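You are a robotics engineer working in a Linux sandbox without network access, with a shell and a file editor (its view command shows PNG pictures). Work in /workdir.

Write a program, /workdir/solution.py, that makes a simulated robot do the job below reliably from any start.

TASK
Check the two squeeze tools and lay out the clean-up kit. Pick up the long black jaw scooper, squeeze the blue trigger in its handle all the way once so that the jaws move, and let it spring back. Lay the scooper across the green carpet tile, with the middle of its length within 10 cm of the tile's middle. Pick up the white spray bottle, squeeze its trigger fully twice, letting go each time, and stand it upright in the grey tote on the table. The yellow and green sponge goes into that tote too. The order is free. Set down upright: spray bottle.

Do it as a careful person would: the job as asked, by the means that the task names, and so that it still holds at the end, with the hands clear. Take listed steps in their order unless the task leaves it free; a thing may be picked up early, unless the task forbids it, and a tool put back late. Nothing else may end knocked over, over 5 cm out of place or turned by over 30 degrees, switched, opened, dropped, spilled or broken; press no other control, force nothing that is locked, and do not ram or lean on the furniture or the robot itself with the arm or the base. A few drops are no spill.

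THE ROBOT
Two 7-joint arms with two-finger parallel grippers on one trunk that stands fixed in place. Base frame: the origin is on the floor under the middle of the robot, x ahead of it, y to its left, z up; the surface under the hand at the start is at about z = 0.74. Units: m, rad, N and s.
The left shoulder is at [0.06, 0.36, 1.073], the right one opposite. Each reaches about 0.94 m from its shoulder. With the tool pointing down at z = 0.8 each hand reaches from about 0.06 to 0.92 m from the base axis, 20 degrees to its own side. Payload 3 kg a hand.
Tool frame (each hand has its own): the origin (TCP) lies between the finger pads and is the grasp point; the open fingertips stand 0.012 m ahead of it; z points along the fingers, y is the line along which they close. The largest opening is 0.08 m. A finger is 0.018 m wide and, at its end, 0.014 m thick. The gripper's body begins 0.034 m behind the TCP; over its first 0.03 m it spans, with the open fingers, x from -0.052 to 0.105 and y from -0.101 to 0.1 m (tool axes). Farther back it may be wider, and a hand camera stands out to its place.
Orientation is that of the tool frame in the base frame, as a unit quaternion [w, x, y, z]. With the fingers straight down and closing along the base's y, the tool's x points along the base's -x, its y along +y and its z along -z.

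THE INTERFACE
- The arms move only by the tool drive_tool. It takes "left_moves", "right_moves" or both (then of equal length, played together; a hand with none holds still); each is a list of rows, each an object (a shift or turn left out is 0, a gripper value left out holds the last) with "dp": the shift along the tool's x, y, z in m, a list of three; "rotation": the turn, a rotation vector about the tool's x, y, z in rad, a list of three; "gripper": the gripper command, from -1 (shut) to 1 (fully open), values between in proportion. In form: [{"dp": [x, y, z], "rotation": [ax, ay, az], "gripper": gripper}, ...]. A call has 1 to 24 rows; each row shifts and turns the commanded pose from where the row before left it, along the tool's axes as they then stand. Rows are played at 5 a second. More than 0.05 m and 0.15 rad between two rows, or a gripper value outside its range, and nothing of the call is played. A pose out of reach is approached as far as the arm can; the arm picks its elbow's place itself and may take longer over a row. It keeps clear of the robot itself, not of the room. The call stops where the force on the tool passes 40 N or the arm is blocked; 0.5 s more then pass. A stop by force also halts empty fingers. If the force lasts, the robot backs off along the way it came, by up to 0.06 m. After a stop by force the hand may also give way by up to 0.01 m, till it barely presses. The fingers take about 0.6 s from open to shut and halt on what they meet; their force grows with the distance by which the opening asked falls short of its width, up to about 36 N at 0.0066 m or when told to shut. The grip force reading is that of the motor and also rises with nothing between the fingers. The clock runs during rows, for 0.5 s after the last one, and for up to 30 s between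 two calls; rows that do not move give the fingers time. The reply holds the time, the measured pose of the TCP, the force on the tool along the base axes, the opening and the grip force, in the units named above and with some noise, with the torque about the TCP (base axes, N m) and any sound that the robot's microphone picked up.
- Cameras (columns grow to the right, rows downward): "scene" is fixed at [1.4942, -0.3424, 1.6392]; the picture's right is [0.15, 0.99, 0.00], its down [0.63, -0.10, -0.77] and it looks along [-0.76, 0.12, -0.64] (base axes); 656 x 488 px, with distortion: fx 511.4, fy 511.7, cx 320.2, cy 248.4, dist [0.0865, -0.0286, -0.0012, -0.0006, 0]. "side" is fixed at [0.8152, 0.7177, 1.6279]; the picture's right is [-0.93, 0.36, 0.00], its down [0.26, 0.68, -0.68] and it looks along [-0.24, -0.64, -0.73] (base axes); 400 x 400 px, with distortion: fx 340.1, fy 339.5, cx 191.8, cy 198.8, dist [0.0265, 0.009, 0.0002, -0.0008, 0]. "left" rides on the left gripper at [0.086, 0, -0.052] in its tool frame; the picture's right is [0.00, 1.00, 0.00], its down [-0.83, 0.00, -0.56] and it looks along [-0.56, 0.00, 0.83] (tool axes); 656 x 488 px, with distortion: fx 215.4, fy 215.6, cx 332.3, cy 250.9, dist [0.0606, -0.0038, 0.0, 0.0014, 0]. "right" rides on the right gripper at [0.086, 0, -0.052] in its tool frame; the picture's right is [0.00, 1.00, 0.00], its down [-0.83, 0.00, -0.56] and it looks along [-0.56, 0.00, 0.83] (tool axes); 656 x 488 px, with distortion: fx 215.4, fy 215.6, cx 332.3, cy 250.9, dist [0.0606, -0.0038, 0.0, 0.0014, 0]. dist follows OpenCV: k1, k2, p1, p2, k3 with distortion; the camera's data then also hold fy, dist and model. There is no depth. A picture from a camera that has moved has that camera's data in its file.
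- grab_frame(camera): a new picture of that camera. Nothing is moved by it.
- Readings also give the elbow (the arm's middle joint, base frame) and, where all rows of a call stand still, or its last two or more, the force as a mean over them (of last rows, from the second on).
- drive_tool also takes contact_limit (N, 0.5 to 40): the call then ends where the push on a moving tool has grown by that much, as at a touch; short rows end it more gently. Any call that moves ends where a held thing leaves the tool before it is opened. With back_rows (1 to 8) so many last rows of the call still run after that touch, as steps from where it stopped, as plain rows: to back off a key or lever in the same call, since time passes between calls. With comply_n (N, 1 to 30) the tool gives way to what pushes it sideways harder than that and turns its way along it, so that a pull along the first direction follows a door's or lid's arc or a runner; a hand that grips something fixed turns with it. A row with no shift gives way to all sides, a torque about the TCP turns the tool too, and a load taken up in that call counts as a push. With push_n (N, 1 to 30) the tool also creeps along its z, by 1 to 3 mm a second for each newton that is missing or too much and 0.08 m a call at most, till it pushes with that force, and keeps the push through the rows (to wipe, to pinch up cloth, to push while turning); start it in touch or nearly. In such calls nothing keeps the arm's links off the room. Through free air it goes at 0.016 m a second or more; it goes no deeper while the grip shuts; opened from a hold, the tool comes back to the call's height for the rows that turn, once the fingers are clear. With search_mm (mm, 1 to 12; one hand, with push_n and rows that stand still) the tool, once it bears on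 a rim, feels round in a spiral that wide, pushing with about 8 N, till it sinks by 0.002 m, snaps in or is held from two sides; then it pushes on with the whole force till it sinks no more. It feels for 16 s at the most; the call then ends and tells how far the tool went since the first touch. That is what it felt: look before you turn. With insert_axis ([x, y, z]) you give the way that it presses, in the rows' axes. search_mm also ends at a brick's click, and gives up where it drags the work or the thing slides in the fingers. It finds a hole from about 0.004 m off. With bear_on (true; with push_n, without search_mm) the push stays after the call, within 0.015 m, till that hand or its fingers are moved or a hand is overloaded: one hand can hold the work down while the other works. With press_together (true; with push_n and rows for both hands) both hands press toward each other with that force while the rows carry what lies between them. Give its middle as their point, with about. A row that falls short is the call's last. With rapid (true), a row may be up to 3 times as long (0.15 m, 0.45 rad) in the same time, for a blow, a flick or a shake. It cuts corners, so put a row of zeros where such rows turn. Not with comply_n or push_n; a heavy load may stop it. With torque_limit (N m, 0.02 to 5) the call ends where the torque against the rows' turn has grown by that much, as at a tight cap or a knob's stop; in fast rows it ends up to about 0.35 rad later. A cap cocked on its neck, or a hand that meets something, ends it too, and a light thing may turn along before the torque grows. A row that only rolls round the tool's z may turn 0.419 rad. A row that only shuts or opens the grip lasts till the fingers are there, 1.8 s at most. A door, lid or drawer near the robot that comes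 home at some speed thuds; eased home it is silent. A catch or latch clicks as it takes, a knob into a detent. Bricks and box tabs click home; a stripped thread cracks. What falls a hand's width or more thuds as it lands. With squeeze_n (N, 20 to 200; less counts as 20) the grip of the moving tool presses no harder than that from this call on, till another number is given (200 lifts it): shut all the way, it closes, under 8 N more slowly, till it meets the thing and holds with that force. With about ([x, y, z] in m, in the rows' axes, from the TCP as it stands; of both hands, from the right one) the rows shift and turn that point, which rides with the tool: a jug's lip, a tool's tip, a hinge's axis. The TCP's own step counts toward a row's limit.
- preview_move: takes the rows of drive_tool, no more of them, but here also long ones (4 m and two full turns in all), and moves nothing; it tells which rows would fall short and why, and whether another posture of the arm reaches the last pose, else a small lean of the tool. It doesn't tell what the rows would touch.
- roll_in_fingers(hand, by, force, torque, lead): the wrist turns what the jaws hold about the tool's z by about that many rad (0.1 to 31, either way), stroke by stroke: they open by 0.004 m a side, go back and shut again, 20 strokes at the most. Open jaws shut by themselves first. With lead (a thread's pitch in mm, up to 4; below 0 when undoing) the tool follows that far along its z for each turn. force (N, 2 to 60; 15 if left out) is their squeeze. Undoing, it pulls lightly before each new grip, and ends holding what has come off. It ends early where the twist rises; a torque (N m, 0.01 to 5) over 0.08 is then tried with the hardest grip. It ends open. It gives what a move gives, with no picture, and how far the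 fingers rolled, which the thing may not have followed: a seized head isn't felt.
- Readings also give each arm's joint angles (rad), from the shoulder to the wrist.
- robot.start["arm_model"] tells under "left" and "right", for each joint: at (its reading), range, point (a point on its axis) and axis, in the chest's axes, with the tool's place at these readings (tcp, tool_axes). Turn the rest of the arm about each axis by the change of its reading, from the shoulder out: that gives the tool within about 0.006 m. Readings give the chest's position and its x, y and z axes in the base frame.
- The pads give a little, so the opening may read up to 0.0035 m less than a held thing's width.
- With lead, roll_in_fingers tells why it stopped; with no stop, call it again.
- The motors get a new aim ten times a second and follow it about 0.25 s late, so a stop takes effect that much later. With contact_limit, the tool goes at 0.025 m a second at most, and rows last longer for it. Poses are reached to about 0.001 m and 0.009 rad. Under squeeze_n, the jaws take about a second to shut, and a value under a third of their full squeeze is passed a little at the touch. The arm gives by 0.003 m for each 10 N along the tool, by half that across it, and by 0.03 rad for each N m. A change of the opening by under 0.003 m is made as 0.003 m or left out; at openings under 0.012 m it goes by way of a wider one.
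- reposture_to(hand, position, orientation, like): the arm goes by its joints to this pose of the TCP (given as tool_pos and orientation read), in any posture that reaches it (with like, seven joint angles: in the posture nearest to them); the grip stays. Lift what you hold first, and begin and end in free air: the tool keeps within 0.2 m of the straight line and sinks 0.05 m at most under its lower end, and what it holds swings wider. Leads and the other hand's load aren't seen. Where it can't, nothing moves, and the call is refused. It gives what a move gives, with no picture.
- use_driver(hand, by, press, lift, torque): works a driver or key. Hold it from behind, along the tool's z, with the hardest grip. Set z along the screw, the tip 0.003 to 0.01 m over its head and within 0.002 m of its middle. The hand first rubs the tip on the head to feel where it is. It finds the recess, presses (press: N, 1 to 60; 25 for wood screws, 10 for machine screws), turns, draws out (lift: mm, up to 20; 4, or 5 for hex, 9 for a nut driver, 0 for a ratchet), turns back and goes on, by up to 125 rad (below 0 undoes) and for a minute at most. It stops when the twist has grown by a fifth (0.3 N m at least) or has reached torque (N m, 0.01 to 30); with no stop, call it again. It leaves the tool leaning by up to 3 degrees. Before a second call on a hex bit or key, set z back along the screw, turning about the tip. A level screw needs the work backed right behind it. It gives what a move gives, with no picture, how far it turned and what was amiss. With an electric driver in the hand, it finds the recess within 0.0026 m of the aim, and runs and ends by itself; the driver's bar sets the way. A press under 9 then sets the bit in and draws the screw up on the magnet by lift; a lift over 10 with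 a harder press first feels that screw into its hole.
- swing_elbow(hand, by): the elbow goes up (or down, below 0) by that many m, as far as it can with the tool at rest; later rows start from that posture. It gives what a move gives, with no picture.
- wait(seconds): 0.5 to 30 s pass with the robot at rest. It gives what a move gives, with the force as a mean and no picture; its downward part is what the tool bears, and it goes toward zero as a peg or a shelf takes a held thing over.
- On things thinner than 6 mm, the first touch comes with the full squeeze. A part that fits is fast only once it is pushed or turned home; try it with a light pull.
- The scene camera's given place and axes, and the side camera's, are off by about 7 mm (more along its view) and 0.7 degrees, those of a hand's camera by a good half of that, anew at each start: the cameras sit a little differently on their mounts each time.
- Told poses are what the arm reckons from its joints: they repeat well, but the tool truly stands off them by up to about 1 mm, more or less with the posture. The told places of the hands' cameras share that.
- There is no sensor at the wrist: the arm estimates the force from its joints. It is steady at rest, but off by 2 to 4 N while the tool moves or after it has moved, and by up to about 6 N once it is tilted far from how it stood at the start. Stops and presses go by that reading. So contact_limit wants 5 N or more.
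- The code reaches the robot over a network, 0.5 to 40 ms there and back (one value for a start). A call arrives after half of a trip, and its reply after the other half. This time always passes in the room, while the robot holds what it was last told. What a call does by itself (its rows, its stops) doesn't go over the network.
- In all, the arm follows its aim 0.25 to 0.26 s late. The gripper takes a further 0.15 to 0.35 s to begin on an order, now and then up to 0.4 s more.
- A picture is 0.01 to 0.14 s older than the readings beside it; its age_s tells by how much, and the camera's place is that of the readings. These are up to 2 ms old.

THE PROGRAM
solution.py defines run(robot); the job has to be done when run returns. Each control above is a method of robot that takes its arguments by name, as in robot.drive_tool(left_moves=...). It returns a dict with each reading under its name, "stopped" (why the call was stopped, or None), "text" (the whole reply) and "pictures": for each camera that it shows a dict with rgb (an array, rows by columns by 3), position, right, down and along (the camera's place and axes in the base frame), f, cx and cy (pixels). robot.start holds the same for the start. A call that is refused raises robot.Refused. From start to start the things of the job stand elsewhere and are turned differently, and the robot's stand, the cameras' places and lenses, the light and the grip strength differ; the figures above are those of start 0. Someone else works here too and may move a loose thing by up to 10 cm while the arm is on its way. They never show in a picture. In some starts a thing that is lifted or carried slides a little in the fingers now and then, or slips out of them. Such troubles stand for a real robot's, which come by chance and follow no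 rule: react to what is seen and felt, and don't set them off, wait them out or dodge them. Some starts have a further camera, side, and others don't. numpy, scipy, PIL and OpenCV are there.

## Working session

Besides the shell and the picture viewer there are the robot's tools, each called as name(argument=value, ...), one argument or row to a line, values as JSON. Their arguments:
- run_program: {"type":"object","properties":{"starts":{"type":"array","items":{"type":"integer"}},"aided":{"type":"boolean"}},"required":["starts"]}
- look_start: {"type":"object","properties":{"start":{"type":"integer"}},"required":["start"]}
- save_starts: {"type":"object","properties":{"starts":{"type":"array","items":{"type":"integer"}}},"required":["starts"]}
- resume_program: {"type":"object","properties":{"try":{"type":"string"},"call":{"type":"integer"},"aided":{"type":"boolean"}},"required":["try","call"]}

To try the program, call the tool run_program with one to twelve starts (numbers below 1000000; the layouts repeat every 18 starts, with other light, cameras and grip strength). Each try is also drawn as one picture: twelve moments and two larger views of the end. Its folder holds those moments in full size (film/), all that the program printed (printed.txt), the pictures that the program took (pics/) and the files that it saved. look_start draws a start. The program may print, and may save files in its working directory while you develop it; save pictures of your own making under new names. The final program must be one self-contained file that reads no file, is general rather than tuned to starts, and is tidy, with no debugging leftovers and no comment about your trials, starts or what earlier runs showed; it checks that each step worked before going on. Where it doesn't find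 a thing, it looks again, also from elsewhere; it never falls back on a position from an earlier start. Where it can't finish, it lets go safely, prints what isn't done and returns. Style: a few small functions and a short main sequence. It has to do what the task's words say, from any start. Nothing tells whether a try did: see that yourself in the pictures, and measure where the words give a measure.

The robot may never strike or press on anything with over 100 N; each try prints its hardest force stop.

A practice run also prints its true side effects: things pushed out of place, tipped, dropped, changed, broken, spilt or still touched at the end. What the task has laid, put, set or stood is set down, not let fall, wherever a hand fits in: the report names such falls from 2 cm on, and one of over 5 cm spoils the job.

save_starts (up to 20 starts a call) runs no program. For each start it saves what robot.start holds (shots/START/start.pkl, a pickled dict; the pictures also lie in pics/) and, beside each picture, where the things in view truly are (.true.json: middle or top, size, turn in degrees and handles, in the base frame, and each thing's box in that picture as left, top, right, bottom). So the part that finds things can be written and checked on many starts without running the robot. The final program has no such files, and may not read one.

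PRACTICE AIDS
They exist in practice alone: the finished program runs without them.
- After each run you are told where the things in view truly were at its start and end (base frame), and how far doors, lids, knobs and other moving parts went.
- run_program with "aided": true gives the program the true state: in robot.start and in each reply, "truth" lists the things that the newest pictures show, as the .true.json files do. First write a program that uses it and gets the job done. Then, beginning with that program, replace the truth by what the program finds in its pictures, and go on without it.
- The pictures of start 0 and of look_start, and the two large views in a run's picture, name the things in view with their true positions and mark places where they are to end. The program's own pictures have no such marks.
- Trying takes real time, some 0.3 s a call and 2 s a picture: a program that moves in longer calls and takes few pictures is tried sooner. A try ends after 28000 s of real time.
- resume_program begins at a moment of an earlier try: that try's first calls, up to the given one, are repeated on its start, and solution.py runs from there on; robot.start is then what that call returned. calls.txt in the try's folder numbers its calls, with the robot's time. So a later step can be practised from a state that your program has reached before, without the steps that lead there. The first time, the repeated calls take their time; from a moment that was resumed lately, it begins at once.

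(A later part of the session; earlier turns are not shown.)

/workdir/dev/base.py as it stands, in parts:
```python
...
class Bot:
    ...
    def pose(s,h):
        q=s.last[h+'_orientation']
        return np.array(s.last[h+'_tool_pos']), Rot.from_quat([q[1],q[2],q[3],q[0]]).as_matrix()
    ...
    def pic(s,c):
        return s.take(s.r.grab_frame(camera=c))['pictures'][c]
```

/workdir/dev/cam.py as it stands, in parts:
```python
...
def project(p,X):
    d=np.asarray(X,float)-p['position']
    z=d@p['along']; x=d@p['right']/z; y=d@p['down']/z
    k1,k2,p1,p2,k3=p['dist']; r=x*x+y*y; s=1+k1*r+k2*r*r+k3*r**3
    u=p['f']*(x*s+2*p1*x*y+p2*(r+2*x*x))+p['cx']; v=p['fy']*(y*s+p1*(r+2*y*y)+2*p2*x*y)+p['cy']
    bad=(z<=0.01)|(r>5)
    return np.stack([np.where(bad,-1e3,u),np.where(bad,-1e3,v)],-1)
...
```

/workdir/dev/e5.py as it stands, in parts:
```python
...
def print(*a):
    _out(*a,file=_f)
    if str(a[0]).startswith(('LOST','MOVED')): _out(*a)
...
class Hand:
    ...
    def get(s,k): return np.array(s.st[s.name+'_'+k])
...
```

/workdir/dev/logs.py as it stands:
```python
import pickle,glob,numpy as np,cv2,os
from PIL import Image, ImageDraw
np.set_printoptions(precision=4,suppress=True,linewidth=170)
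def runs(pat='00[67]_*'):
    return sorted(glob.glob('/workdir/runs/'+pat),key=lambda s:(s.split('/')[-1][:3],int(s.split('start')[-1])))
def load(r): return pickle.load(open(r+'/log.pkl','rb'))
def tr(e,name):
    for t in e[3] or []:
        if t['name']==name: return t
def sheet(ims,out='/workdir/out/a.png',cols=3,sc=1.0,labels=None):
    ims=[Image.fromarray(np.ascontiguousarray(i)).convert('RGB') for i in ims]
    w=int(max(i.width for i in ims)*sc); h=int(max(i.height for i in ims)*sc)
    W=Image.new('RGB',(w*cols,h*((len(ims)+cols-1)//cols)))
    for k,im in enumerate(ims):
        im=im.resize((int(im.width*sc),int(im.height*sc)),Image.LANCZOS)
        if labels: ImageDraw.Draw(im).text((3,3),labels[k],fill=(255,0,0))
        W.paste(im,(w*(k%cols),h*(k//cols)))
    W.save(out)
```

View /workdir/out/a.png

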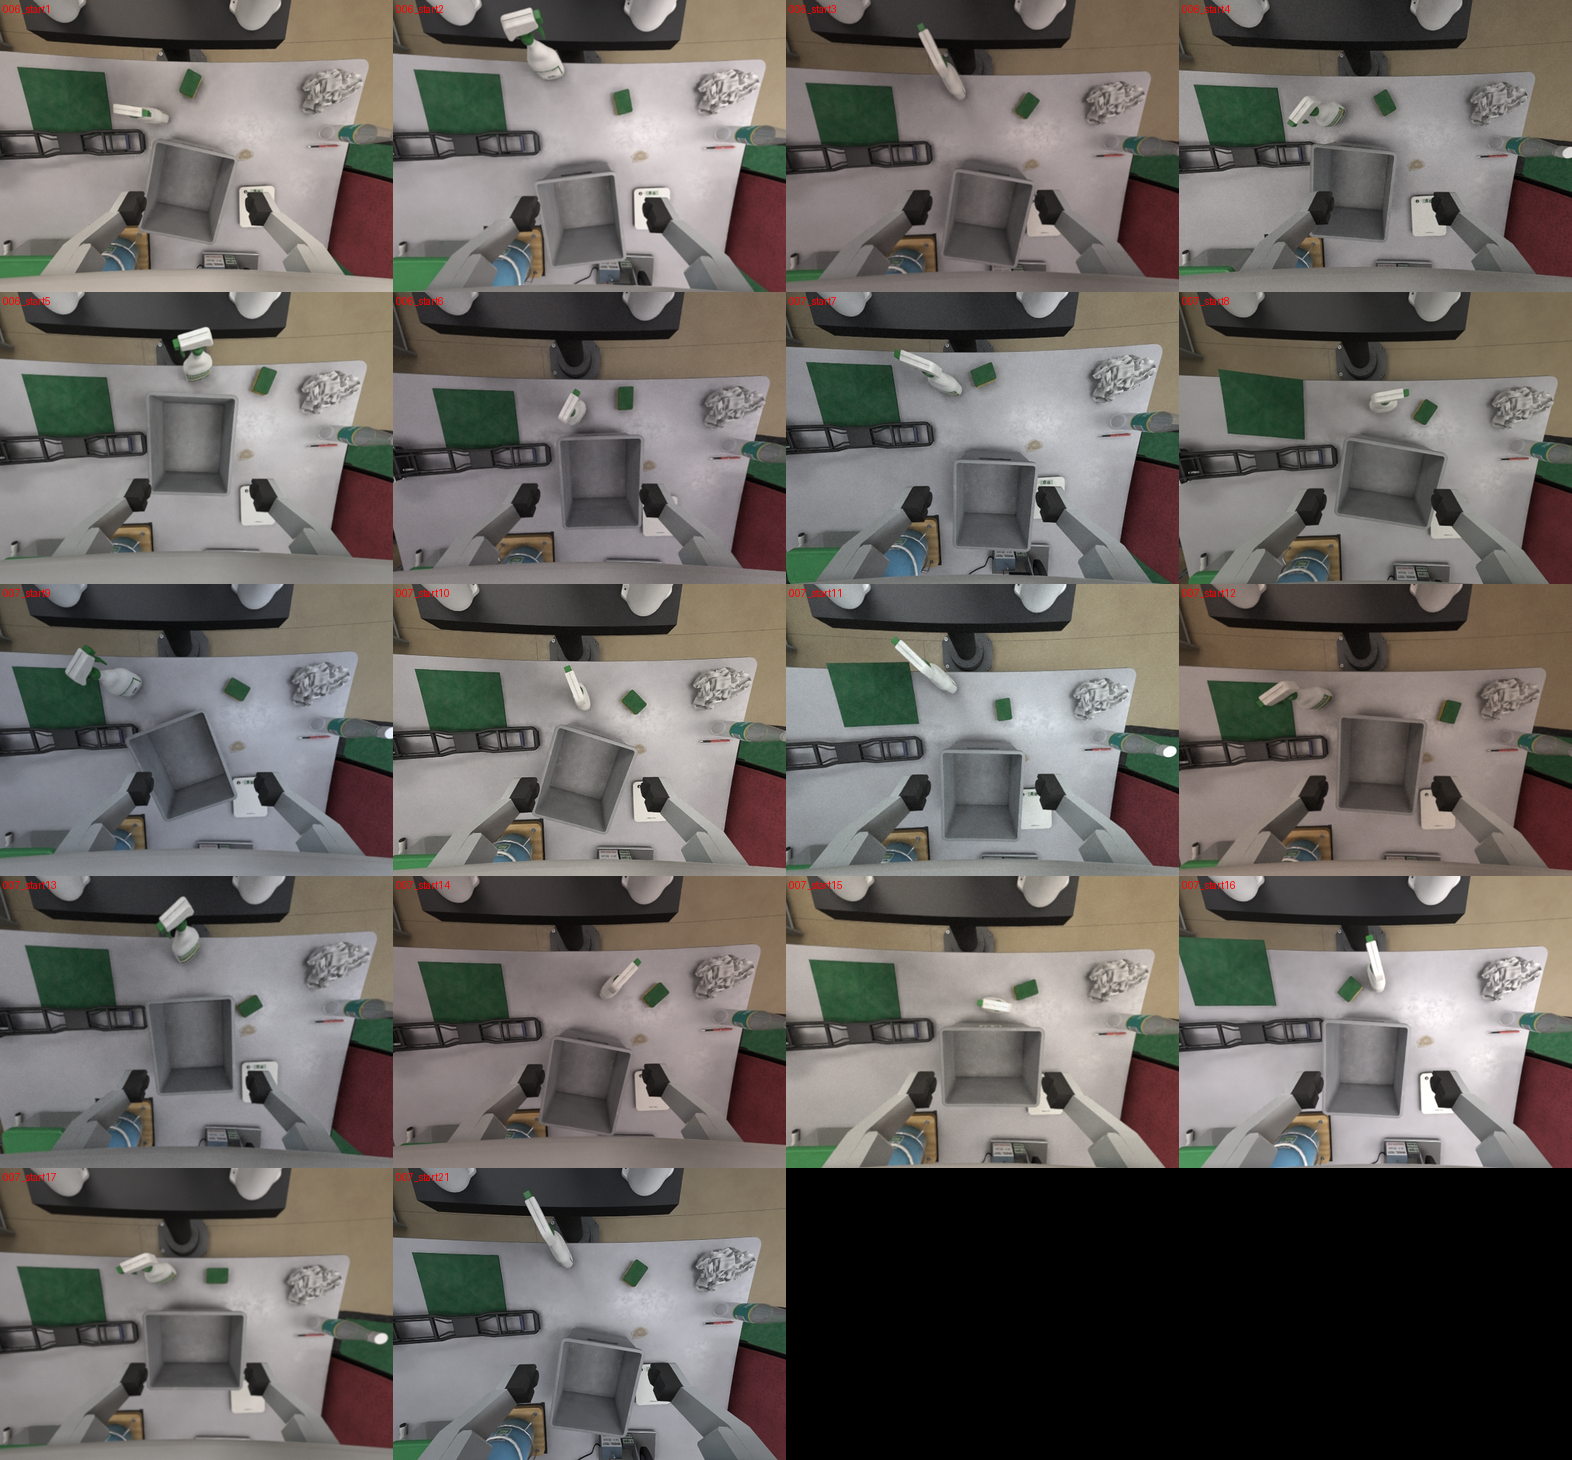

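View /workdir/out/b.png

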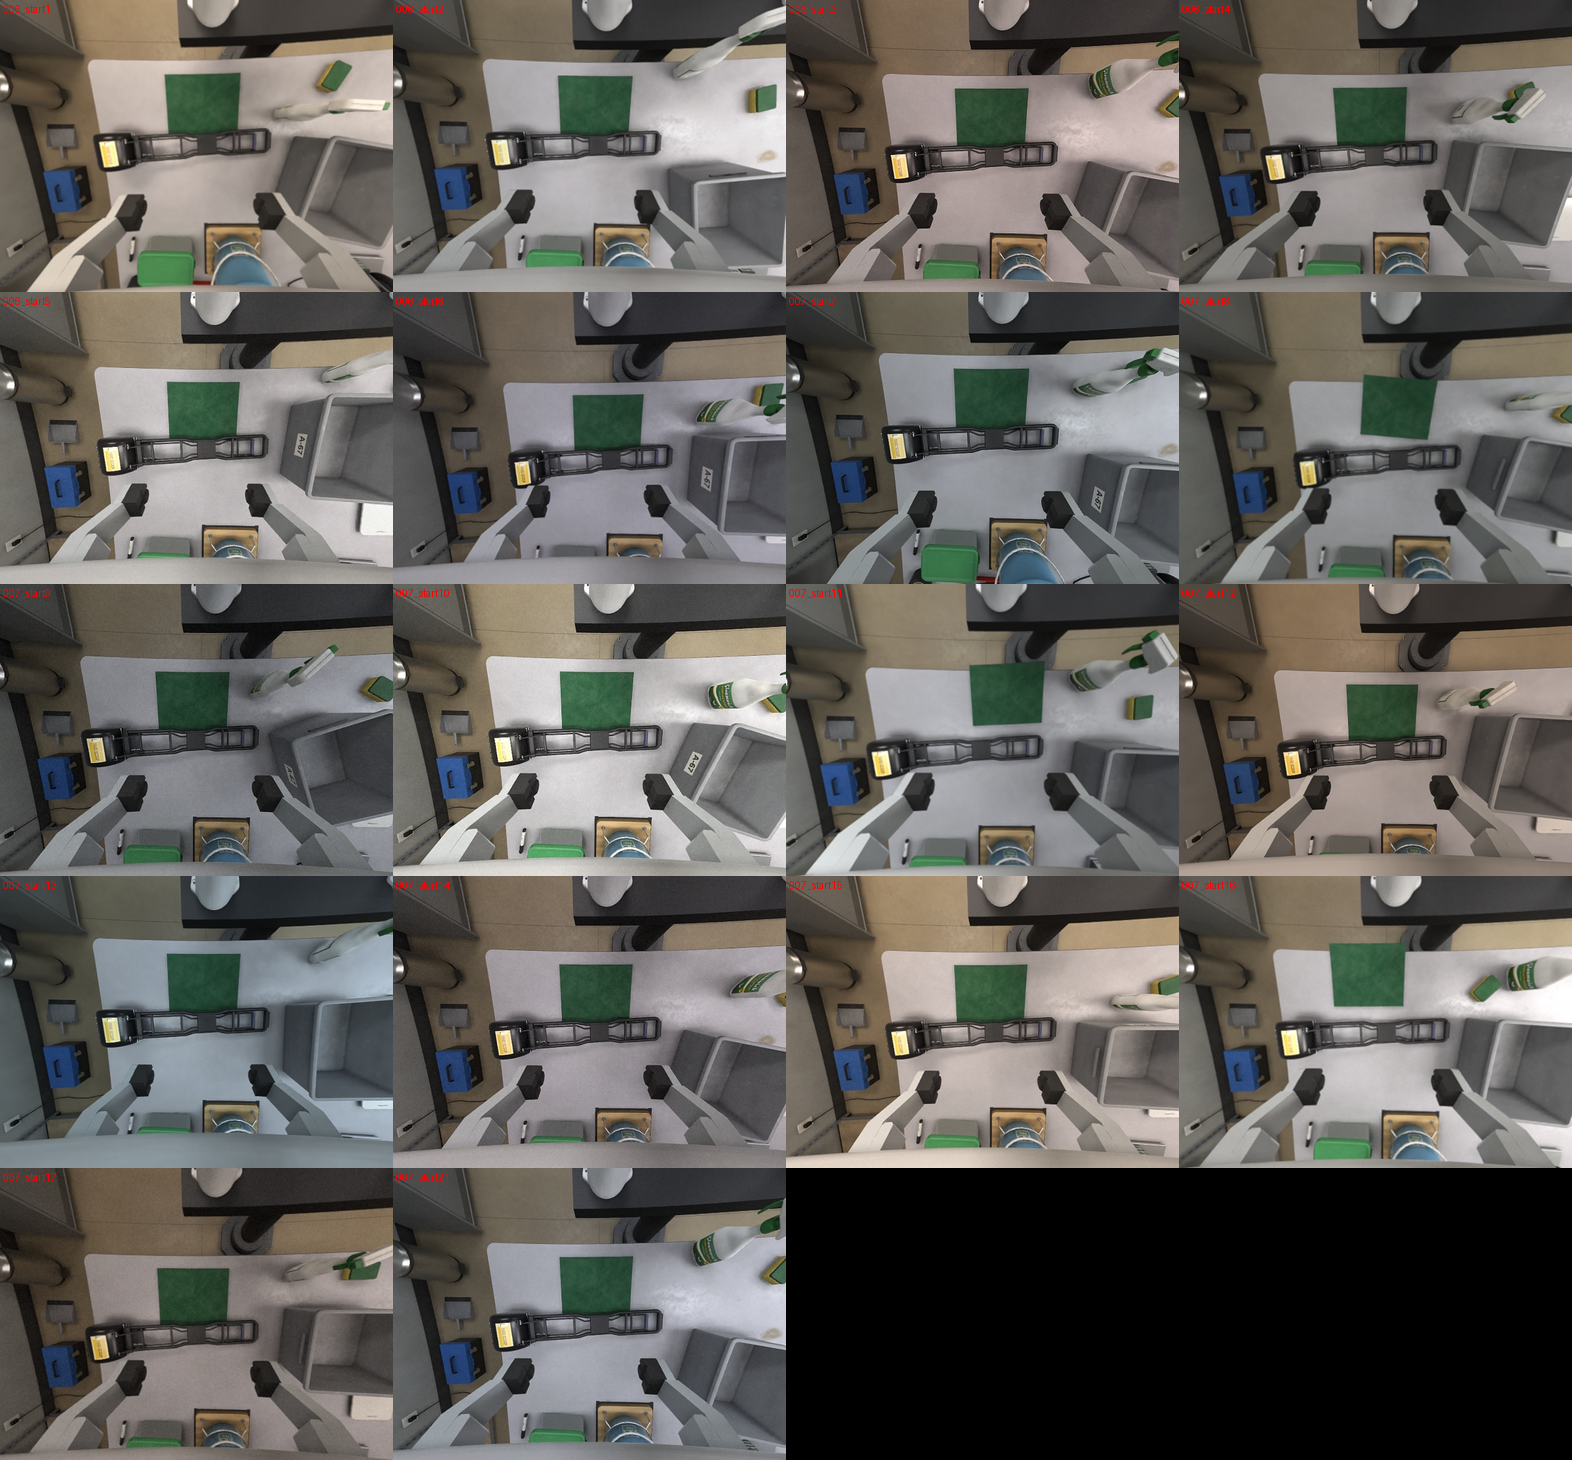

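```bash
cd /workdir/dev && python -c "
from logs import *
ims=[];lab=[]
for r in ['007_start10','007_start12']:
    L=load('/workdir/runs/'+r)
    for tag in ['bottle','station','side']:
        e=[e for e in L if e[0]==tag][0]; ims.append(e[2]['rgb']); lab.append(r+tag)
sheet(ims,cols=3,sc=0.9,labels=lab)
import json
for s in range(18):
    d=pickle.load(open(f'/workdir/shots/{s}/start.pkl','rb'))
    th={}
    for f in glob.glob(f'/workdir/shots/{s}/pics/*.true.json'):
        for t in json.load(open(f))['things']: th[t['name']]=t
    o=[]
    for h in('left','right'):
        p=d['pictures'][h]; from scipy.spatial.transform import Rotation as Rot
        R=Rot.from_quat(np.roll(d[h+'_orientation'],-1)).as_matrix()
        o+=[(R.T@(np.array(p['position'])-d[h+'_tool_pos'])*1000).round(0),(R.T@p['along']).round(2),round(p['f'])]
    print(s,*o,th.get('grey tote',{}).get('foot_top_z'))
"
```

```text
0 [ 87.  -0. -52.] [-0.56 -0.    0.83] 215 [ 86.   0. -52.] [-0.56 -0.    0.83] 215 [0.74, 0.92]
1 [ 86.   0. -53.] [-0.56  0.    0.83] 215 [ 87.   0. -52.] [-0.56  0.    0.83] 215 [0.74, 0.92]
2 [ 86.   1. -52.] [-0.56 -0.    0.83] 215 [ 87.   0. -52.] [-0.56  0.    0.83] 215 [0.74, 0.92]
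3 [ 87.   1. -53.] [-0.56  0.    0.83] 215 [ 86.  -0. -52.] [-0.56  0.    0.83] 215 [0.74, 0.92]
4 [ 86.  -1. -53.] [-0.56  0.    0.83] 215 [ 86.   1. -52.] [-0.56  0.    0.83] 215 [0.74, 0.92]
5 [ 87.   1. -52.] [-0.56  0.    0.83] 215 [ 86.  -0. -52.] [-0.56  0.    0.83] 215 [0.74, 0.92]
6 [ 86.   0. -52.] [-0.56 -0.    0.83] 215 [ 87.   0. -52.] [-0.56 -0.    0.83] 215 [0.74, 0.92]
7 [ 86.  -0. -52.] [-0.56 -0.    0.83] 215 [ 86.   0. -52.] [-0.56 -0.    0.83] 215 [0.74, 0.92]
8 [ 86.   0. -52.] [-0.56  0.    0.83] 215 [ 87.  -0. -52.] [-0.56  0.    0.83] 215 [0.74, 0.92]
9 [ 87.   0. -53.] [-0.56 -0.    0.83] 215 [ 86.  -0. -52.] [-0.56 -0.    0.83] 215 [0.74, 0.92]
10 [ 86.   0. -52.] [-0.56  0.    0.83] 215 [ 87.   0. -52.] [-0.56  0.    0.83] 215 [0.74, 0.92]
11 [ 87.   1. -52.] [-0.56 -0.    0.83] 215 [ 87.  -0. -52.] [-0.56  0.    0.83] 215 [0.74, 0.92]
12 [ 86.  -0. -53.] [-0.56 -0.    0.83] 215 [ 87.   1. -52.] [-0.56 -0.    0.83] 215 [0.74, 0.92]
13 [ 86.  -1. -53.] [-0.56 -0.    0.83] 215 [ 87.   1. -52.] [-0.56 -0.    0.83] 215 [0.74, 0.92]
14 [ 86.  -1. -53.] [-0.56  0.    0.83] 215 [ 86.   1. -52.] [-0.56  0.    0.83] 215 [0.74, 0.92]
15 [ 87.  -1. -52.] [-0.56  0.    0.83] 215 [ 86.   1. -52.] [-0.56  0.    0.83] 215 [0.74, 0.92]
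16 [ 87.   1. -53.] [-0.56 -0.    0.83] 215 [ 86.  -1. -52.] [-0.56 -0.    0.83] 215 [0.74, 0.92]
17 [ 87.  -1. -53.] [-0.56 -0.    0.83] 215 [ 86.   0. -52.] [-0.56 -0.    0.83] 215 [0.74, 0.92]
```

View /workdir/out/a.png

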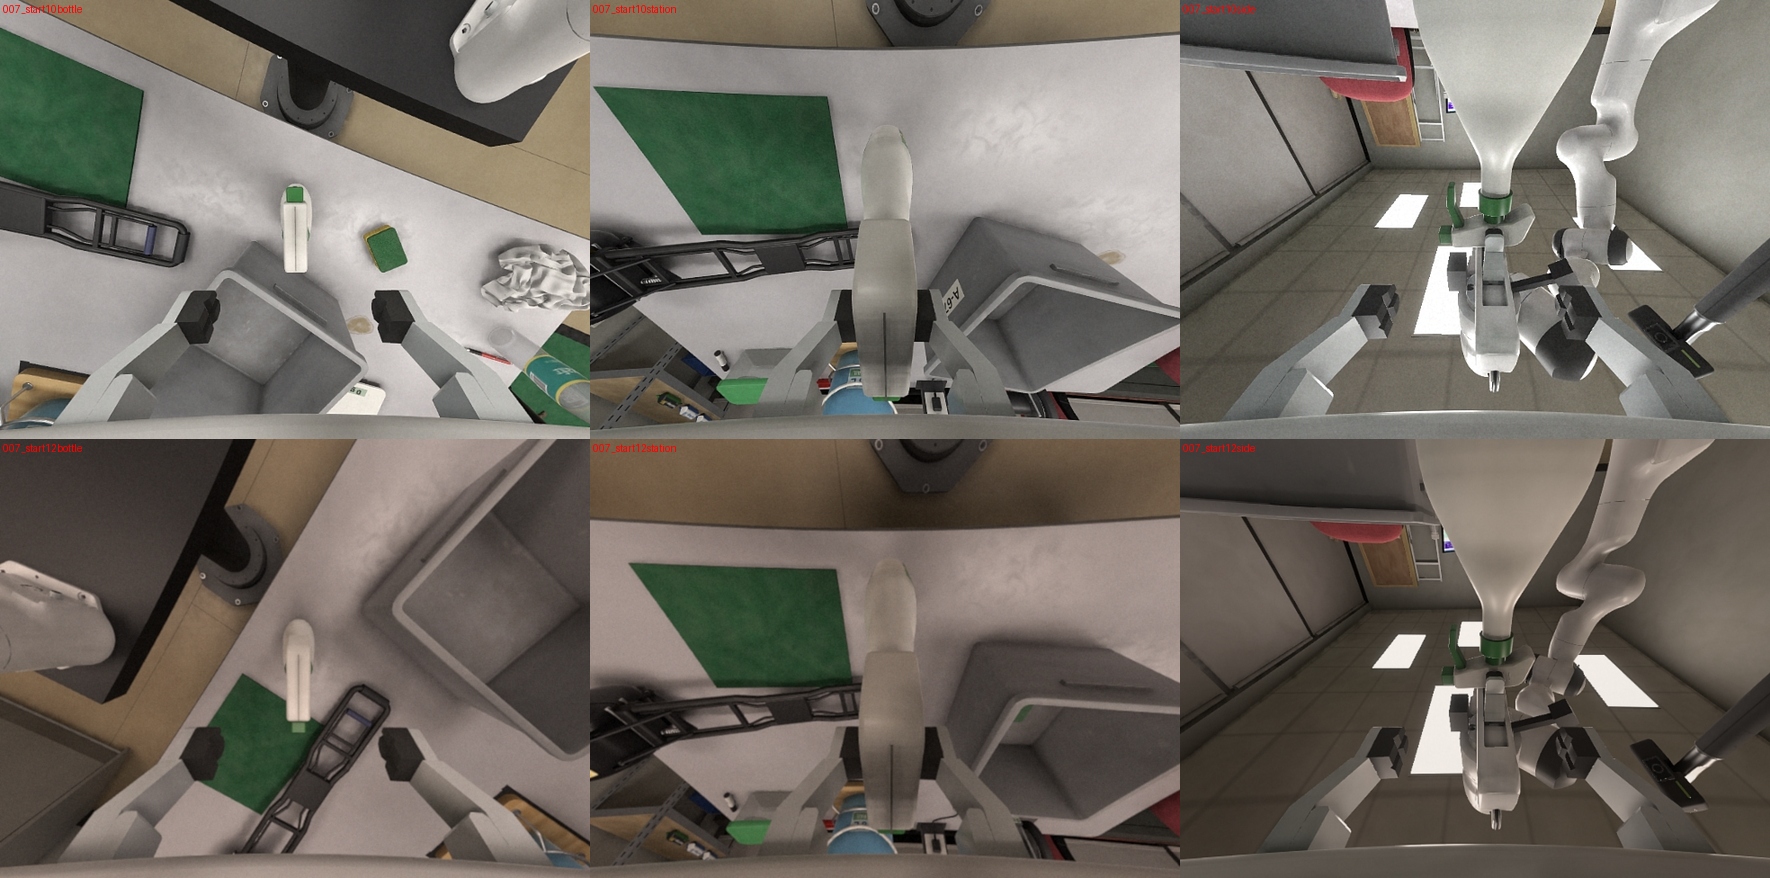

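```bash
cd /workdir/dev && python -c "
from logs import *
from cam import project
ims=[];lab=[]
for r in ['007_start10','007_start12','007_start13','007_start9']:
    L=load('/workdir/runs/'+r)
    for e in (L[0],L[1]):
        p={k:np.array(v) for k,v in e[2].items()}
        im=(255*(p['rgb']/255.)**0.6).astype(np.uint8)
        K=4
        im=cv2.resize(im,None,fx=K,fy=K,interpolation=cv2.INTER_CUBIC)
        for s in(-1,1):
            V=np.array([[x,s*(40+y),z] for x in(-9,9) for y in(0,14) for z in(-12,12)])/1000
            uv=(project(p,e[4]+V@e[5].T)+.5)*K
            for q in uv: cv2.circle(im,tuple(q.astype(int)),3,(255,0,0),-1)
        ims.append(np.hstack([im[300*K:410*K,170*K:270*K],im[300*K:410*K,400*K:500*K]])); lab.append(r+e[1])
sheet(ims,cols=2,sc=0.8,labels=lab)
"
```

```text
(no output)
```

View /workdir/out/a.png

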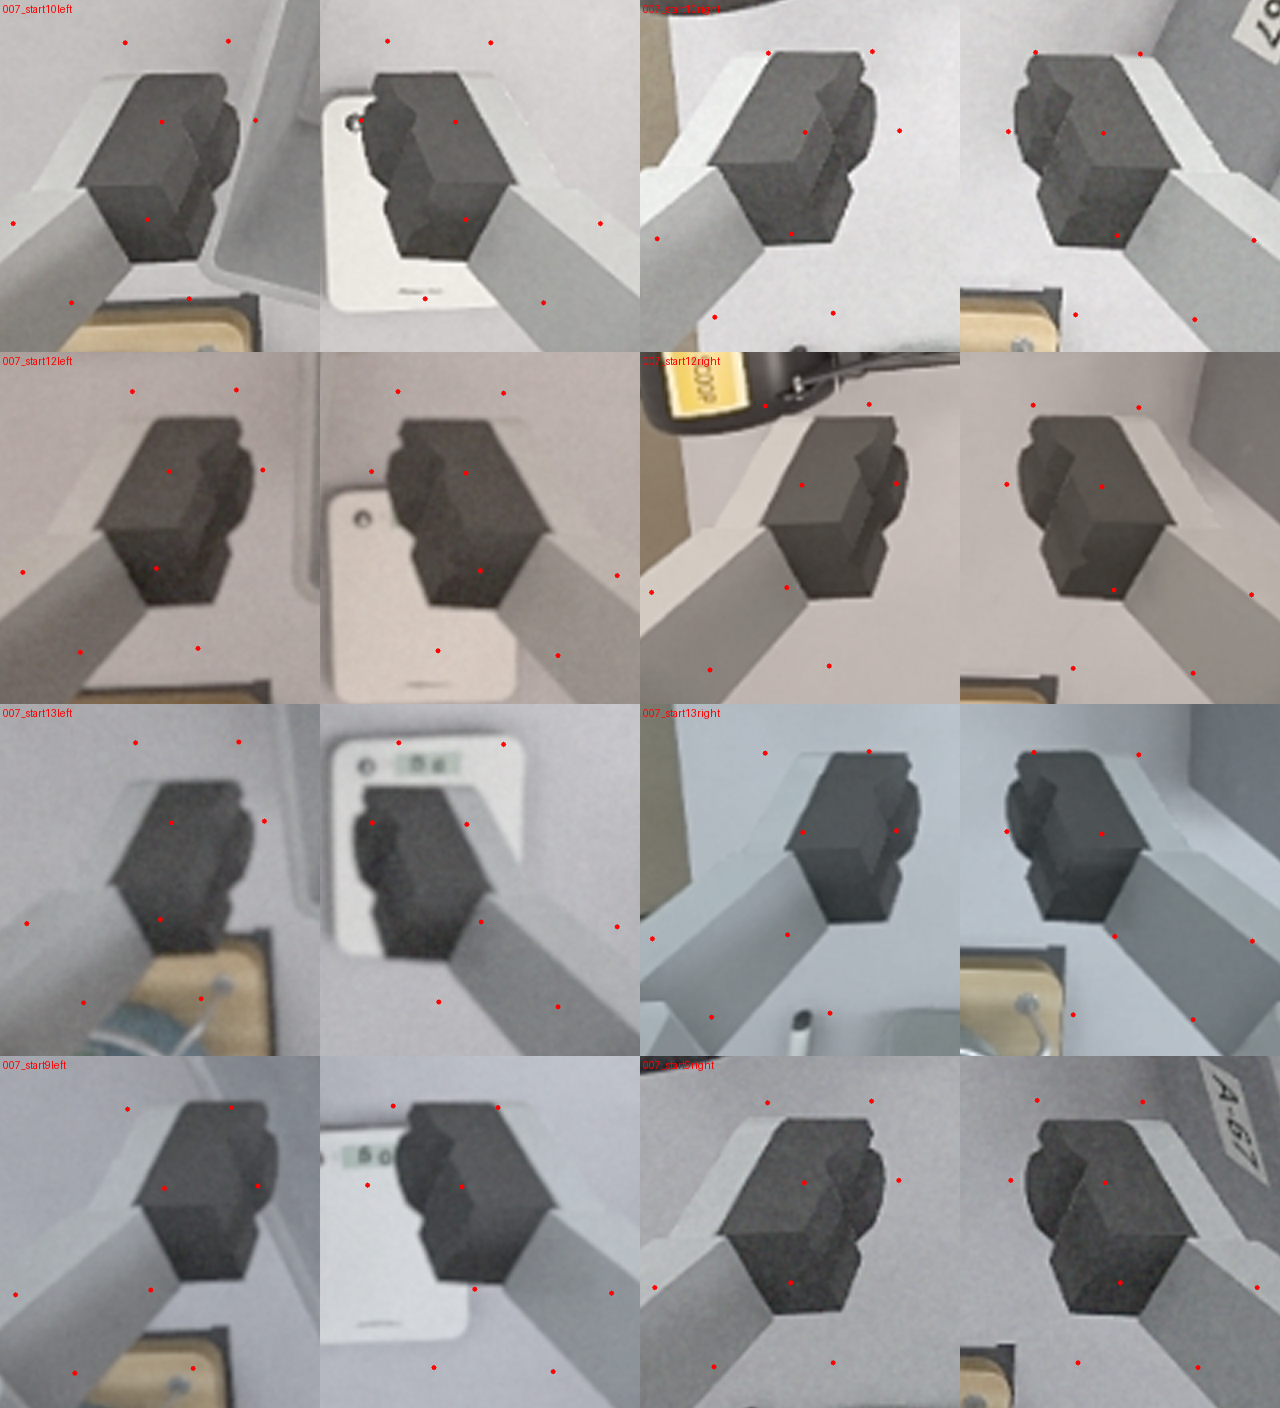

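```bash
cd /workdir
cat > dev/see.py <<'E'
import itertools

import cv2
import numpy as np
from scipy.optimize import minimize
from scipy.spatial.transform import Rotation

X, Y, UP = np.eye(3)
TABLE = 0.74


def unit(v):
    return np.asarray(v, float) / np.linalg.norm(v)


def rot(vector):
    return Rotation.from_rotvec(vector).as_matrix()


def wrap(angle):
    return (angle + np.pi) % (2 * np.pi) - np.pi


class Pose:
    """A place p and axes R; calling it maps points of its own frame to the outer one."""

    def __init__(self, p=(0, 0, 0), R=np.eye(3)):
        self.p, self.R = np.array(p, float), R

    def __call__(self, points):
        return np.asarray(points, float) @ self.R.T + self.p

    def __mul__(self, other):
        return Pose(self(other.p), self.R @ other.R)

    def __add__(self, shift):
        return Pose(self.p + shift, self.R)

    def inverse(self):
        return Pose(-self.R.T @ self.p, self.R.T)

    @property
    def yaw(self):
        return np.arctan2(self.R[1, 0], self.R[0, 0])


def flat(x, y, yaw=0.0, z=TABLE):
    return Pose([x, y, z], rot(UP * yaw))


def box(xs, ys, zs):
    return np.array(list(itertools.product(xs, ys, zs))) / 1000


def rod(a, b, radius):
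    across = np.linalg.svd([np.subtract(b, a)])[2][1:]
    ring = radius * np.array([[np.cos(t), np.sin(t)] for t in np.arange(12) * np.pi / 6]) @ across
    return np.r_[ring + a, ring + b] / 1000


class View:
    """A picture without distortion, as maps of how much each pixel shows of each colour."""

    def __init__(self, picture, white=None, shift=0.0):
        self.K = np.array([[picture['f'], 0, picture['cx']], [0, picture['fy'], picture['cy']], [0, 0, 1]])
        self.camera = Pose(picture['position'], np.transpose([picture[k] for k in ('right', 'down', 'along')])) + shift
        rgb = cv2.GaussianBlur(np.float32(picture['rgb']), (0, 0), 0.7)
        rgba = cv2.undistort(np.dstack([rgb, np.ones_like(rgb[..., 0])]), self.K, np.array(picture['dist']))
        self.valid = np.float32(cv2.erode(rgba[..., 3], np.ones((5, 5))) > 0.99)
        self.white = self.table_colour(rgba[..., :3]) if white is None else white
        r, g, b = np.float32(rgba[..., :3] / self.white).transpose(2, 0, 1)
        shade = cv2.GaussianBlur(np.log(g + 0.1), (0, 0), 0.7)
        maps = {'green': (g - np.maximum(r, b)) / (g + 0.1) / 0.25 - 0.2,
                'yellow': (np.minimum(r, g) - b) / (r + 0.1) / 0.2 - 1.5,
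                'blue': (b - np.maximum(r, g)) / (b + 0.1) / 0.2 - 0.3,
                'black': (0.8 - np.maximum.reduce([r, 1.3 * g - 0.3 * r, b])) / 0.5,
                'white': np.minimum.reduce([r, g, b]) / 1.3,
                'edge': np.hypot(*np.gradient(shade)) / 0.03 - 0.2}
        self.maps = {colour: np.clip(m, 0, 1) for colour, m in maps.items()}

    def table_colour(self, rgb):
        samples = self.on_plane(rgb, TABLE, np.arange(0.35, 0.75, 0.01), np.arange(-0.5, 0.5, 0.01)).reshape(-1, 3)
        samples = samples[samples.min(1) > 0]
        return np.median(samples[samples.min(1) > np.median(samples.min(1))], axis=0)

    def project(self, points):
        q = (points - self.camera.p) @ self.camera.R
        return (q / np.maximum(q[..., 2:], 0.005)) @ self.K[:2, :2].T.tolist() if False else \
            q[..., :2] / np.maximum(q[..., 2:], 0.005) * self.K.diagonal()[:2] + self.K[:2, 2]

    def on_plane(self, image, z, xs, ys):
        grid = np.stack(np.meshgrid(xs, ys, [z], indexing='ij'), -1)[:, :, 0]
        return cv2.remap(image, np.float32(self.project(grid)), None, cv2.INTER_LINEAR)

    def hide(self, points):
        fill(self.valid, self.project(points), 0)


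def fill(image, pixels, value):
    hull = cv2.convexHull(np.int32(np.clip(pixels, -5000, 5000) * 16))
    cv2.fillConvexPoly(image, hull, value, cv2.LINE_AA, 4)
E
python - <<'E'
import re
s=open('/workdir/dev/see.py').read()
s=s.replace("""        return (q / np.maximum(q[..., 2:], 0.005)) @ self.K[:2, :2].T.tolist() if False else \\
            q[..., :2]""","""        return q[..., :2]""")
s+='''

def fit(view, model, pose, free, reach=4.0, blur=4.0):
    """Shifts (xyz) and turns (XYZ) a model about its own axes till it best covers its colours.

    Returns the pose and, for each colour, how much of it is seen where the model has it.
    """
    colours = sorted({colour for colour, _ in model})
    points = np.concatenate([part for _, part in model])
    cuts = np.cumsum([len(part) for _, part in model])[:-1]
    order = np.argsort([-np.linalg.norm(pose(part.mean(0)) - view.camera.p) for _, part in model])
    pixels = view.project(pose(points))
    low = np.clip(pixels.min(0) - 40, 0, np.subtract(view.valid.shape[::-1], 2)).astype(int)
    high = np.maximum(pixels.max(0) + 40, low + 2).astype(int)
    crop = np.s_[low[1]:high[1], low[0]:high[0]]
    valid = view.valid[crop]
    maps = [view.maps[colour][crop] * valid for colour in colours]
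    near = cv2.GaussianBlur(valid, (0, 0), blur) + 1e-6
    contrast = np.dstack([m - valid * cv2.GaussianBlur(m, (0, 0), blur) / near for m in maps])
    middle = points.mean(0)
    pixel = np.linalg.norm(pose(middle) - view.camera.p) / view.K[0, 0]
    steps = np.diag([pixel] * 3 + [pixel / points.std(0).max()] * 3)[['xyzXYZ'.index(k) for k in free]]

    def moved(values):
        step = values @ steps
        turn = rot(step[3:])
        return pose * Pose(middle + step[:3] - turn @ middle, turn)

    def drawn(values):
        image = np.zeros(contrast.shape, np.uint8)
        parts = np.split(view.project(moved(values)(points)) - low, cuts)
        for i in order:
            fill(image, parts[i], [255 * (colour == model[i][0]) for colour in colours])
        return image

    best = np.zeros(len(free))
    for size in (reach, -reach / 2, 1.0):
        simplex = best + size * np.eye(len(free) + 1, len(free), -1)
        best = minimize(lambda values: -np.vdot(drawn(values), contrast), best, method='Nelder-Mead',
                        options={'initial_simplex': simplex, 'xatol': 0.1, 'fatol': np.inf}).x
    cover = drawn(best) / 255 * valid[..., None]
    return moved(best), {c: (cover[..., i] * maps[i]).sum() / (cover[..., i].sum() + 5) for i, c in enumerate(colours)}
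'''
open('/workdir/dev/see.py','w').write(s)
E
cd dev && cat > t_pad.py <<'E'
from logs import *
from see import *
import time
def overlay(view,model,pose,K=4,pad=15,img=None):
    im=img
    pts=view.project(pose(np.concatenate([p for _,p in model])))
    lo=np.clip(pts.min(0)-pad,0,None).astype(int); hi=np.minimum(pts.max(0)+pad,[656,488]).astype(int)
    im=cv2.resize(im[lo[1]:hi[1],lo[0]:hi[0]],None,fx=K,fy=K,interpolation=cv2.INTER_CUBIC)
    for c,p in model:
        h=cv2.convexHull(np.int32((view.project(pose(p))-lo+.5)*K*16-8))
        cv2.polylines(im,[h],True,{'green':(255,0,255),'white':(255,0,0),'blue':(255,255,0)}.get(c,(255,60,0)),1,cv2.LINE_AA,4)
    return im
def und(pic,view): 
    return (255*np.clip(cv2.undistort(pic['rgb'],view.K,np.array(pic['dist']))/view.white*0.65,0,1)**0.7).astype(np.uint8)
def pads(y0,y1,z0,z1,y2): return [('black',np.r_[box((-9,9),(s*y0,s*y1),(z1,)),box((-9,9),(s*y0,s*y2),(z0,))]) for s in(-1,1)]
if __name__=='__main__':
    E=[]
    for r in runs():
        L=load(r); E+=L[:4]
    pickle.dump(E,open('/workdir/out/surveys.pkl','wb'))
    M=pads(40,49,-7,11,50); D=[];ims=[]
    t=time.time()
    for e in E:
        v=View(e[2]); T=Pose(e[4],e[5])
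        P,q=fit(v,M,T,'xyz',reach=8,blur=8)
        P,q=fit(v,M,P,'xyz',reach=2,blur=3)
        D.append(np.r_[(T.inverse()*P).p*1000,q['black']])
        if len(ims)<8 and len(D)%5==0: ims.append(overlay(v,M,P,K=3,img=und(e[2],v)))
    print(time.time()-t); D=np.array(D).reshape(-1,8+8)
    print(D.round(1)); print(D.reshape(-1,4).mean(0),D.reshape(-1,4).std(0))
    sheet(ims,cols=2,sc=0.8)
E
python t_pad.py
```

```text
3.0083227157592773
[[-4.5 -3.   3.7  0.8  2.1  1.2 -1.7  0.8 -4.8 -3.1  3.5  0.8  2.4  1.2 -2.   0.9]
 [-3.6 -0.9 -1.   0.8 -0.7 -6.   1.4  0.9 -3.4 -0.4 -4.9  0.8 -0.5 -6.3  3.9  0.9]
 [ 1.8 -1.2  2.3  0.8 -0.5  1.9 -3.3  0.8  1.9 -1.1  2.3  0.9 -0.5  1.8 -3.2  0.9]
 [-4.6  3.2  0.7  0.8  1.7 -4.3  1.8  0.8 -4.4  3.4  0.6  0.9  2.1 -4.3 -1.9  0.9]
 [-0.6  0.8  7.   0.8 -6.3 -2.1  5.7  0.7 -0.2  1.1  6.6  0.8 -5.9 -1.6  5.9  0.8]
 [-3.1 -1.7  3.2  0.8 -8.5  3.9  7.9  0.8 -3.4 -1.5  3.5  0.9 -8.2  3.8  3.1  0.8]
 [-0.8 -1.7 -0.7  0.8 -2.5  3.2 -6.   0.9 -0.9 -1.6 -0.6  0.9 -2.   3.2 -6.1  0.9]
 [-1.7  0.8 -2.   0.8 -2.1  3.8 -0.8  0.8 -1.9  0.7 -2.3  0.9 -1.9  3.3 -4.5  0.8]
 [ 0.5  3.6  5.1  0.8  1.2  0.2  0.5  0.8  0.7  3.6  4.7  0.8  2.  -0.2 -3.2  0.9]
 [-2.3 -1.3  0.9  0.8  3.  -1.2  1.7  0.8 -2.5 -1.4  1.2  0.8  3.5 -1.7 -2.3  0.9]
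 [ 2.3 -1.5  0.9  0.8  6.6  2.5 -1.2  0.8  3.  -1.6 -2.9  0.8  7.   2.5 -5.2  0.9]
 [-0.7  0.4  0.8  0.8 -2.8  2.   4.7  0.8 -0.6  0.4  0.6  0.9 -2.3  1.7  0.3  0.9]
 [-8.1 -2.4  4.   0.8 -5.3  2.1  9.   0.8 -8.  -2.5  4.1  0.8 -4.9  1.9  4.5  0.8]
 [-2.3  0.2  5.8  0.8 -1.5  2.4  4.4  0.8 -2.2  0.   2.2  0.8 -0.8  2.1  0.8  0.9]
 [-0.9  2.1 -2.   0.8 -7.9  4.   4.1  0.8 -1.2  1.8 -2.   0.8 -7.7  3.6  0.7  0.8]
 [ 2.2 -0.6 -2.2  0.8  2.4 -0.9 -0.9  0.8  2.3 -1.  -2.7  0.9  2.7 -1.3 -4.7  0.9]
 [-7.1 -3.9  4.2  0.8  0.1 -0.6 -3.1  0.8 -7.3 -3.7  4.3  0.8  0.4 -0.6 -3.3  0.9]
 [ 2.8  1.6 -7.8  0.8  2.5 -4.3  1.1  0.9  3.1  1.5 -8.1  0.9  2.8 -4.8  1.3  0.9]]
[-1.2632  0.0157  0.5883  0.837 ] [3.5696 2.5517 3.7595 0.0298]
```

View /workdir/out/a.png

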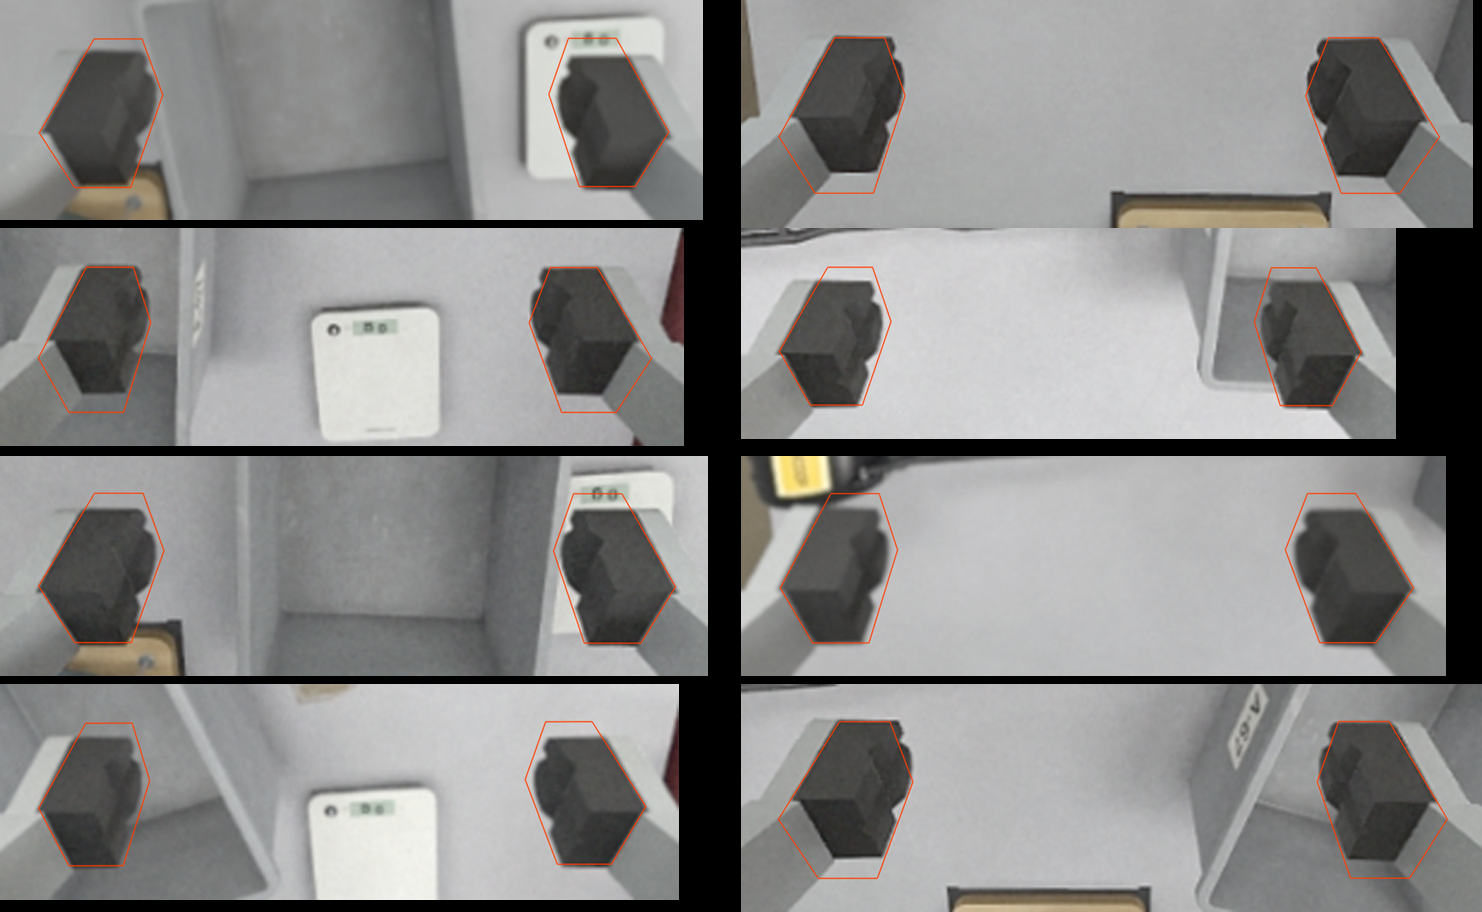

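```bash
cd /workdir/dev && cat > t_pad2.py <<'E'
from t_pad import *
E=pickle.load(open('/workdir/out/surveys.pkl','rb'))
V=[View(e[2]) for e in E]; T=[Pose(e[4],e[5]) for e in E]
def model(a):
    h,y0,y1,z0,z1,y2,y3=a
    return [('black',np.r_[box((-h,h),(s*y0,s*y1),(z1,)),box((-h,h),(s*y3,s*y2),(z0,))]) for s in(-1,1)]
H=[v.maps['black']-cv2.GaussianBlur(v.maps['black'],(0,0),3) for v in V]
a=np.array([8,40,48,-5,9,49.5,40.5])
for it in range(3):
    P=[fit(v,model(a),fit(v,model(a),t,'xyz',8,8)[0],'xyz',2,3)[0] for v,t in zip(V,T)]
    D=np.array([(t.inverse()*p).p for t,p in zip(T,P)]); m=D.mean(0); print('mean',m*1000,D.std(0)*1000,'repeat',(D.reshape(-1,2,2,3)[:,0]-D.reshape(-1,2,2,3)[:,1]).reshape(-1,3).std(0)*1000)
    def cost(a):
        c=0;M=model(a)
        for v,p,h in list(zip(V,P,H))[::3]:
            im=np.zeros(h.shape,np.uint8)
            for _,pt in M: fill(im,v.project(p(pt)),255)
            c-=(im[280:440,150:520]*h[280:440,150:520]).sum()
        return c
    a=minimize(cost,a,method='Nelder-Mead',options={'initial_simplex':a+np.eye(8,7,-1)*1.0,'xatol':.05,'fatol':np.inf}).x; print(a)
sheet([overlay(V[i],model(a),P[i],K=3,img=und(E[i][2],V[i])) for i in range(0,30,5)],cols=2,sc=0.7)
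E
python t_pad2.py
```

```text
mean [ 0.3319  0.0443 -0.5098] [3.5231 2.496  3.1561] repeat [0.2816 0.238  0.2734]
[ 8.2764 39.5023 49.0696 -5.7706  8.9595 48.7383 40.3332]
mean [ 0.3224  0.0345 -0.4563] [3.5046 2.4852 3.1037] repeat [0.2731 0.218  0.3074]
[ 8.2764 39.5023 49.0696 -5.7706  8.9595 48.7383 40.3332]
mean [ 0.3224  0.0345 -0.4563] [3.5046 2.4852 3.1037] repeat [0.2731 0.218  0.3074]
[ 8.2764 39.5023 49.0696 -5.7706  8.9595 48.7383 40.3332]
```

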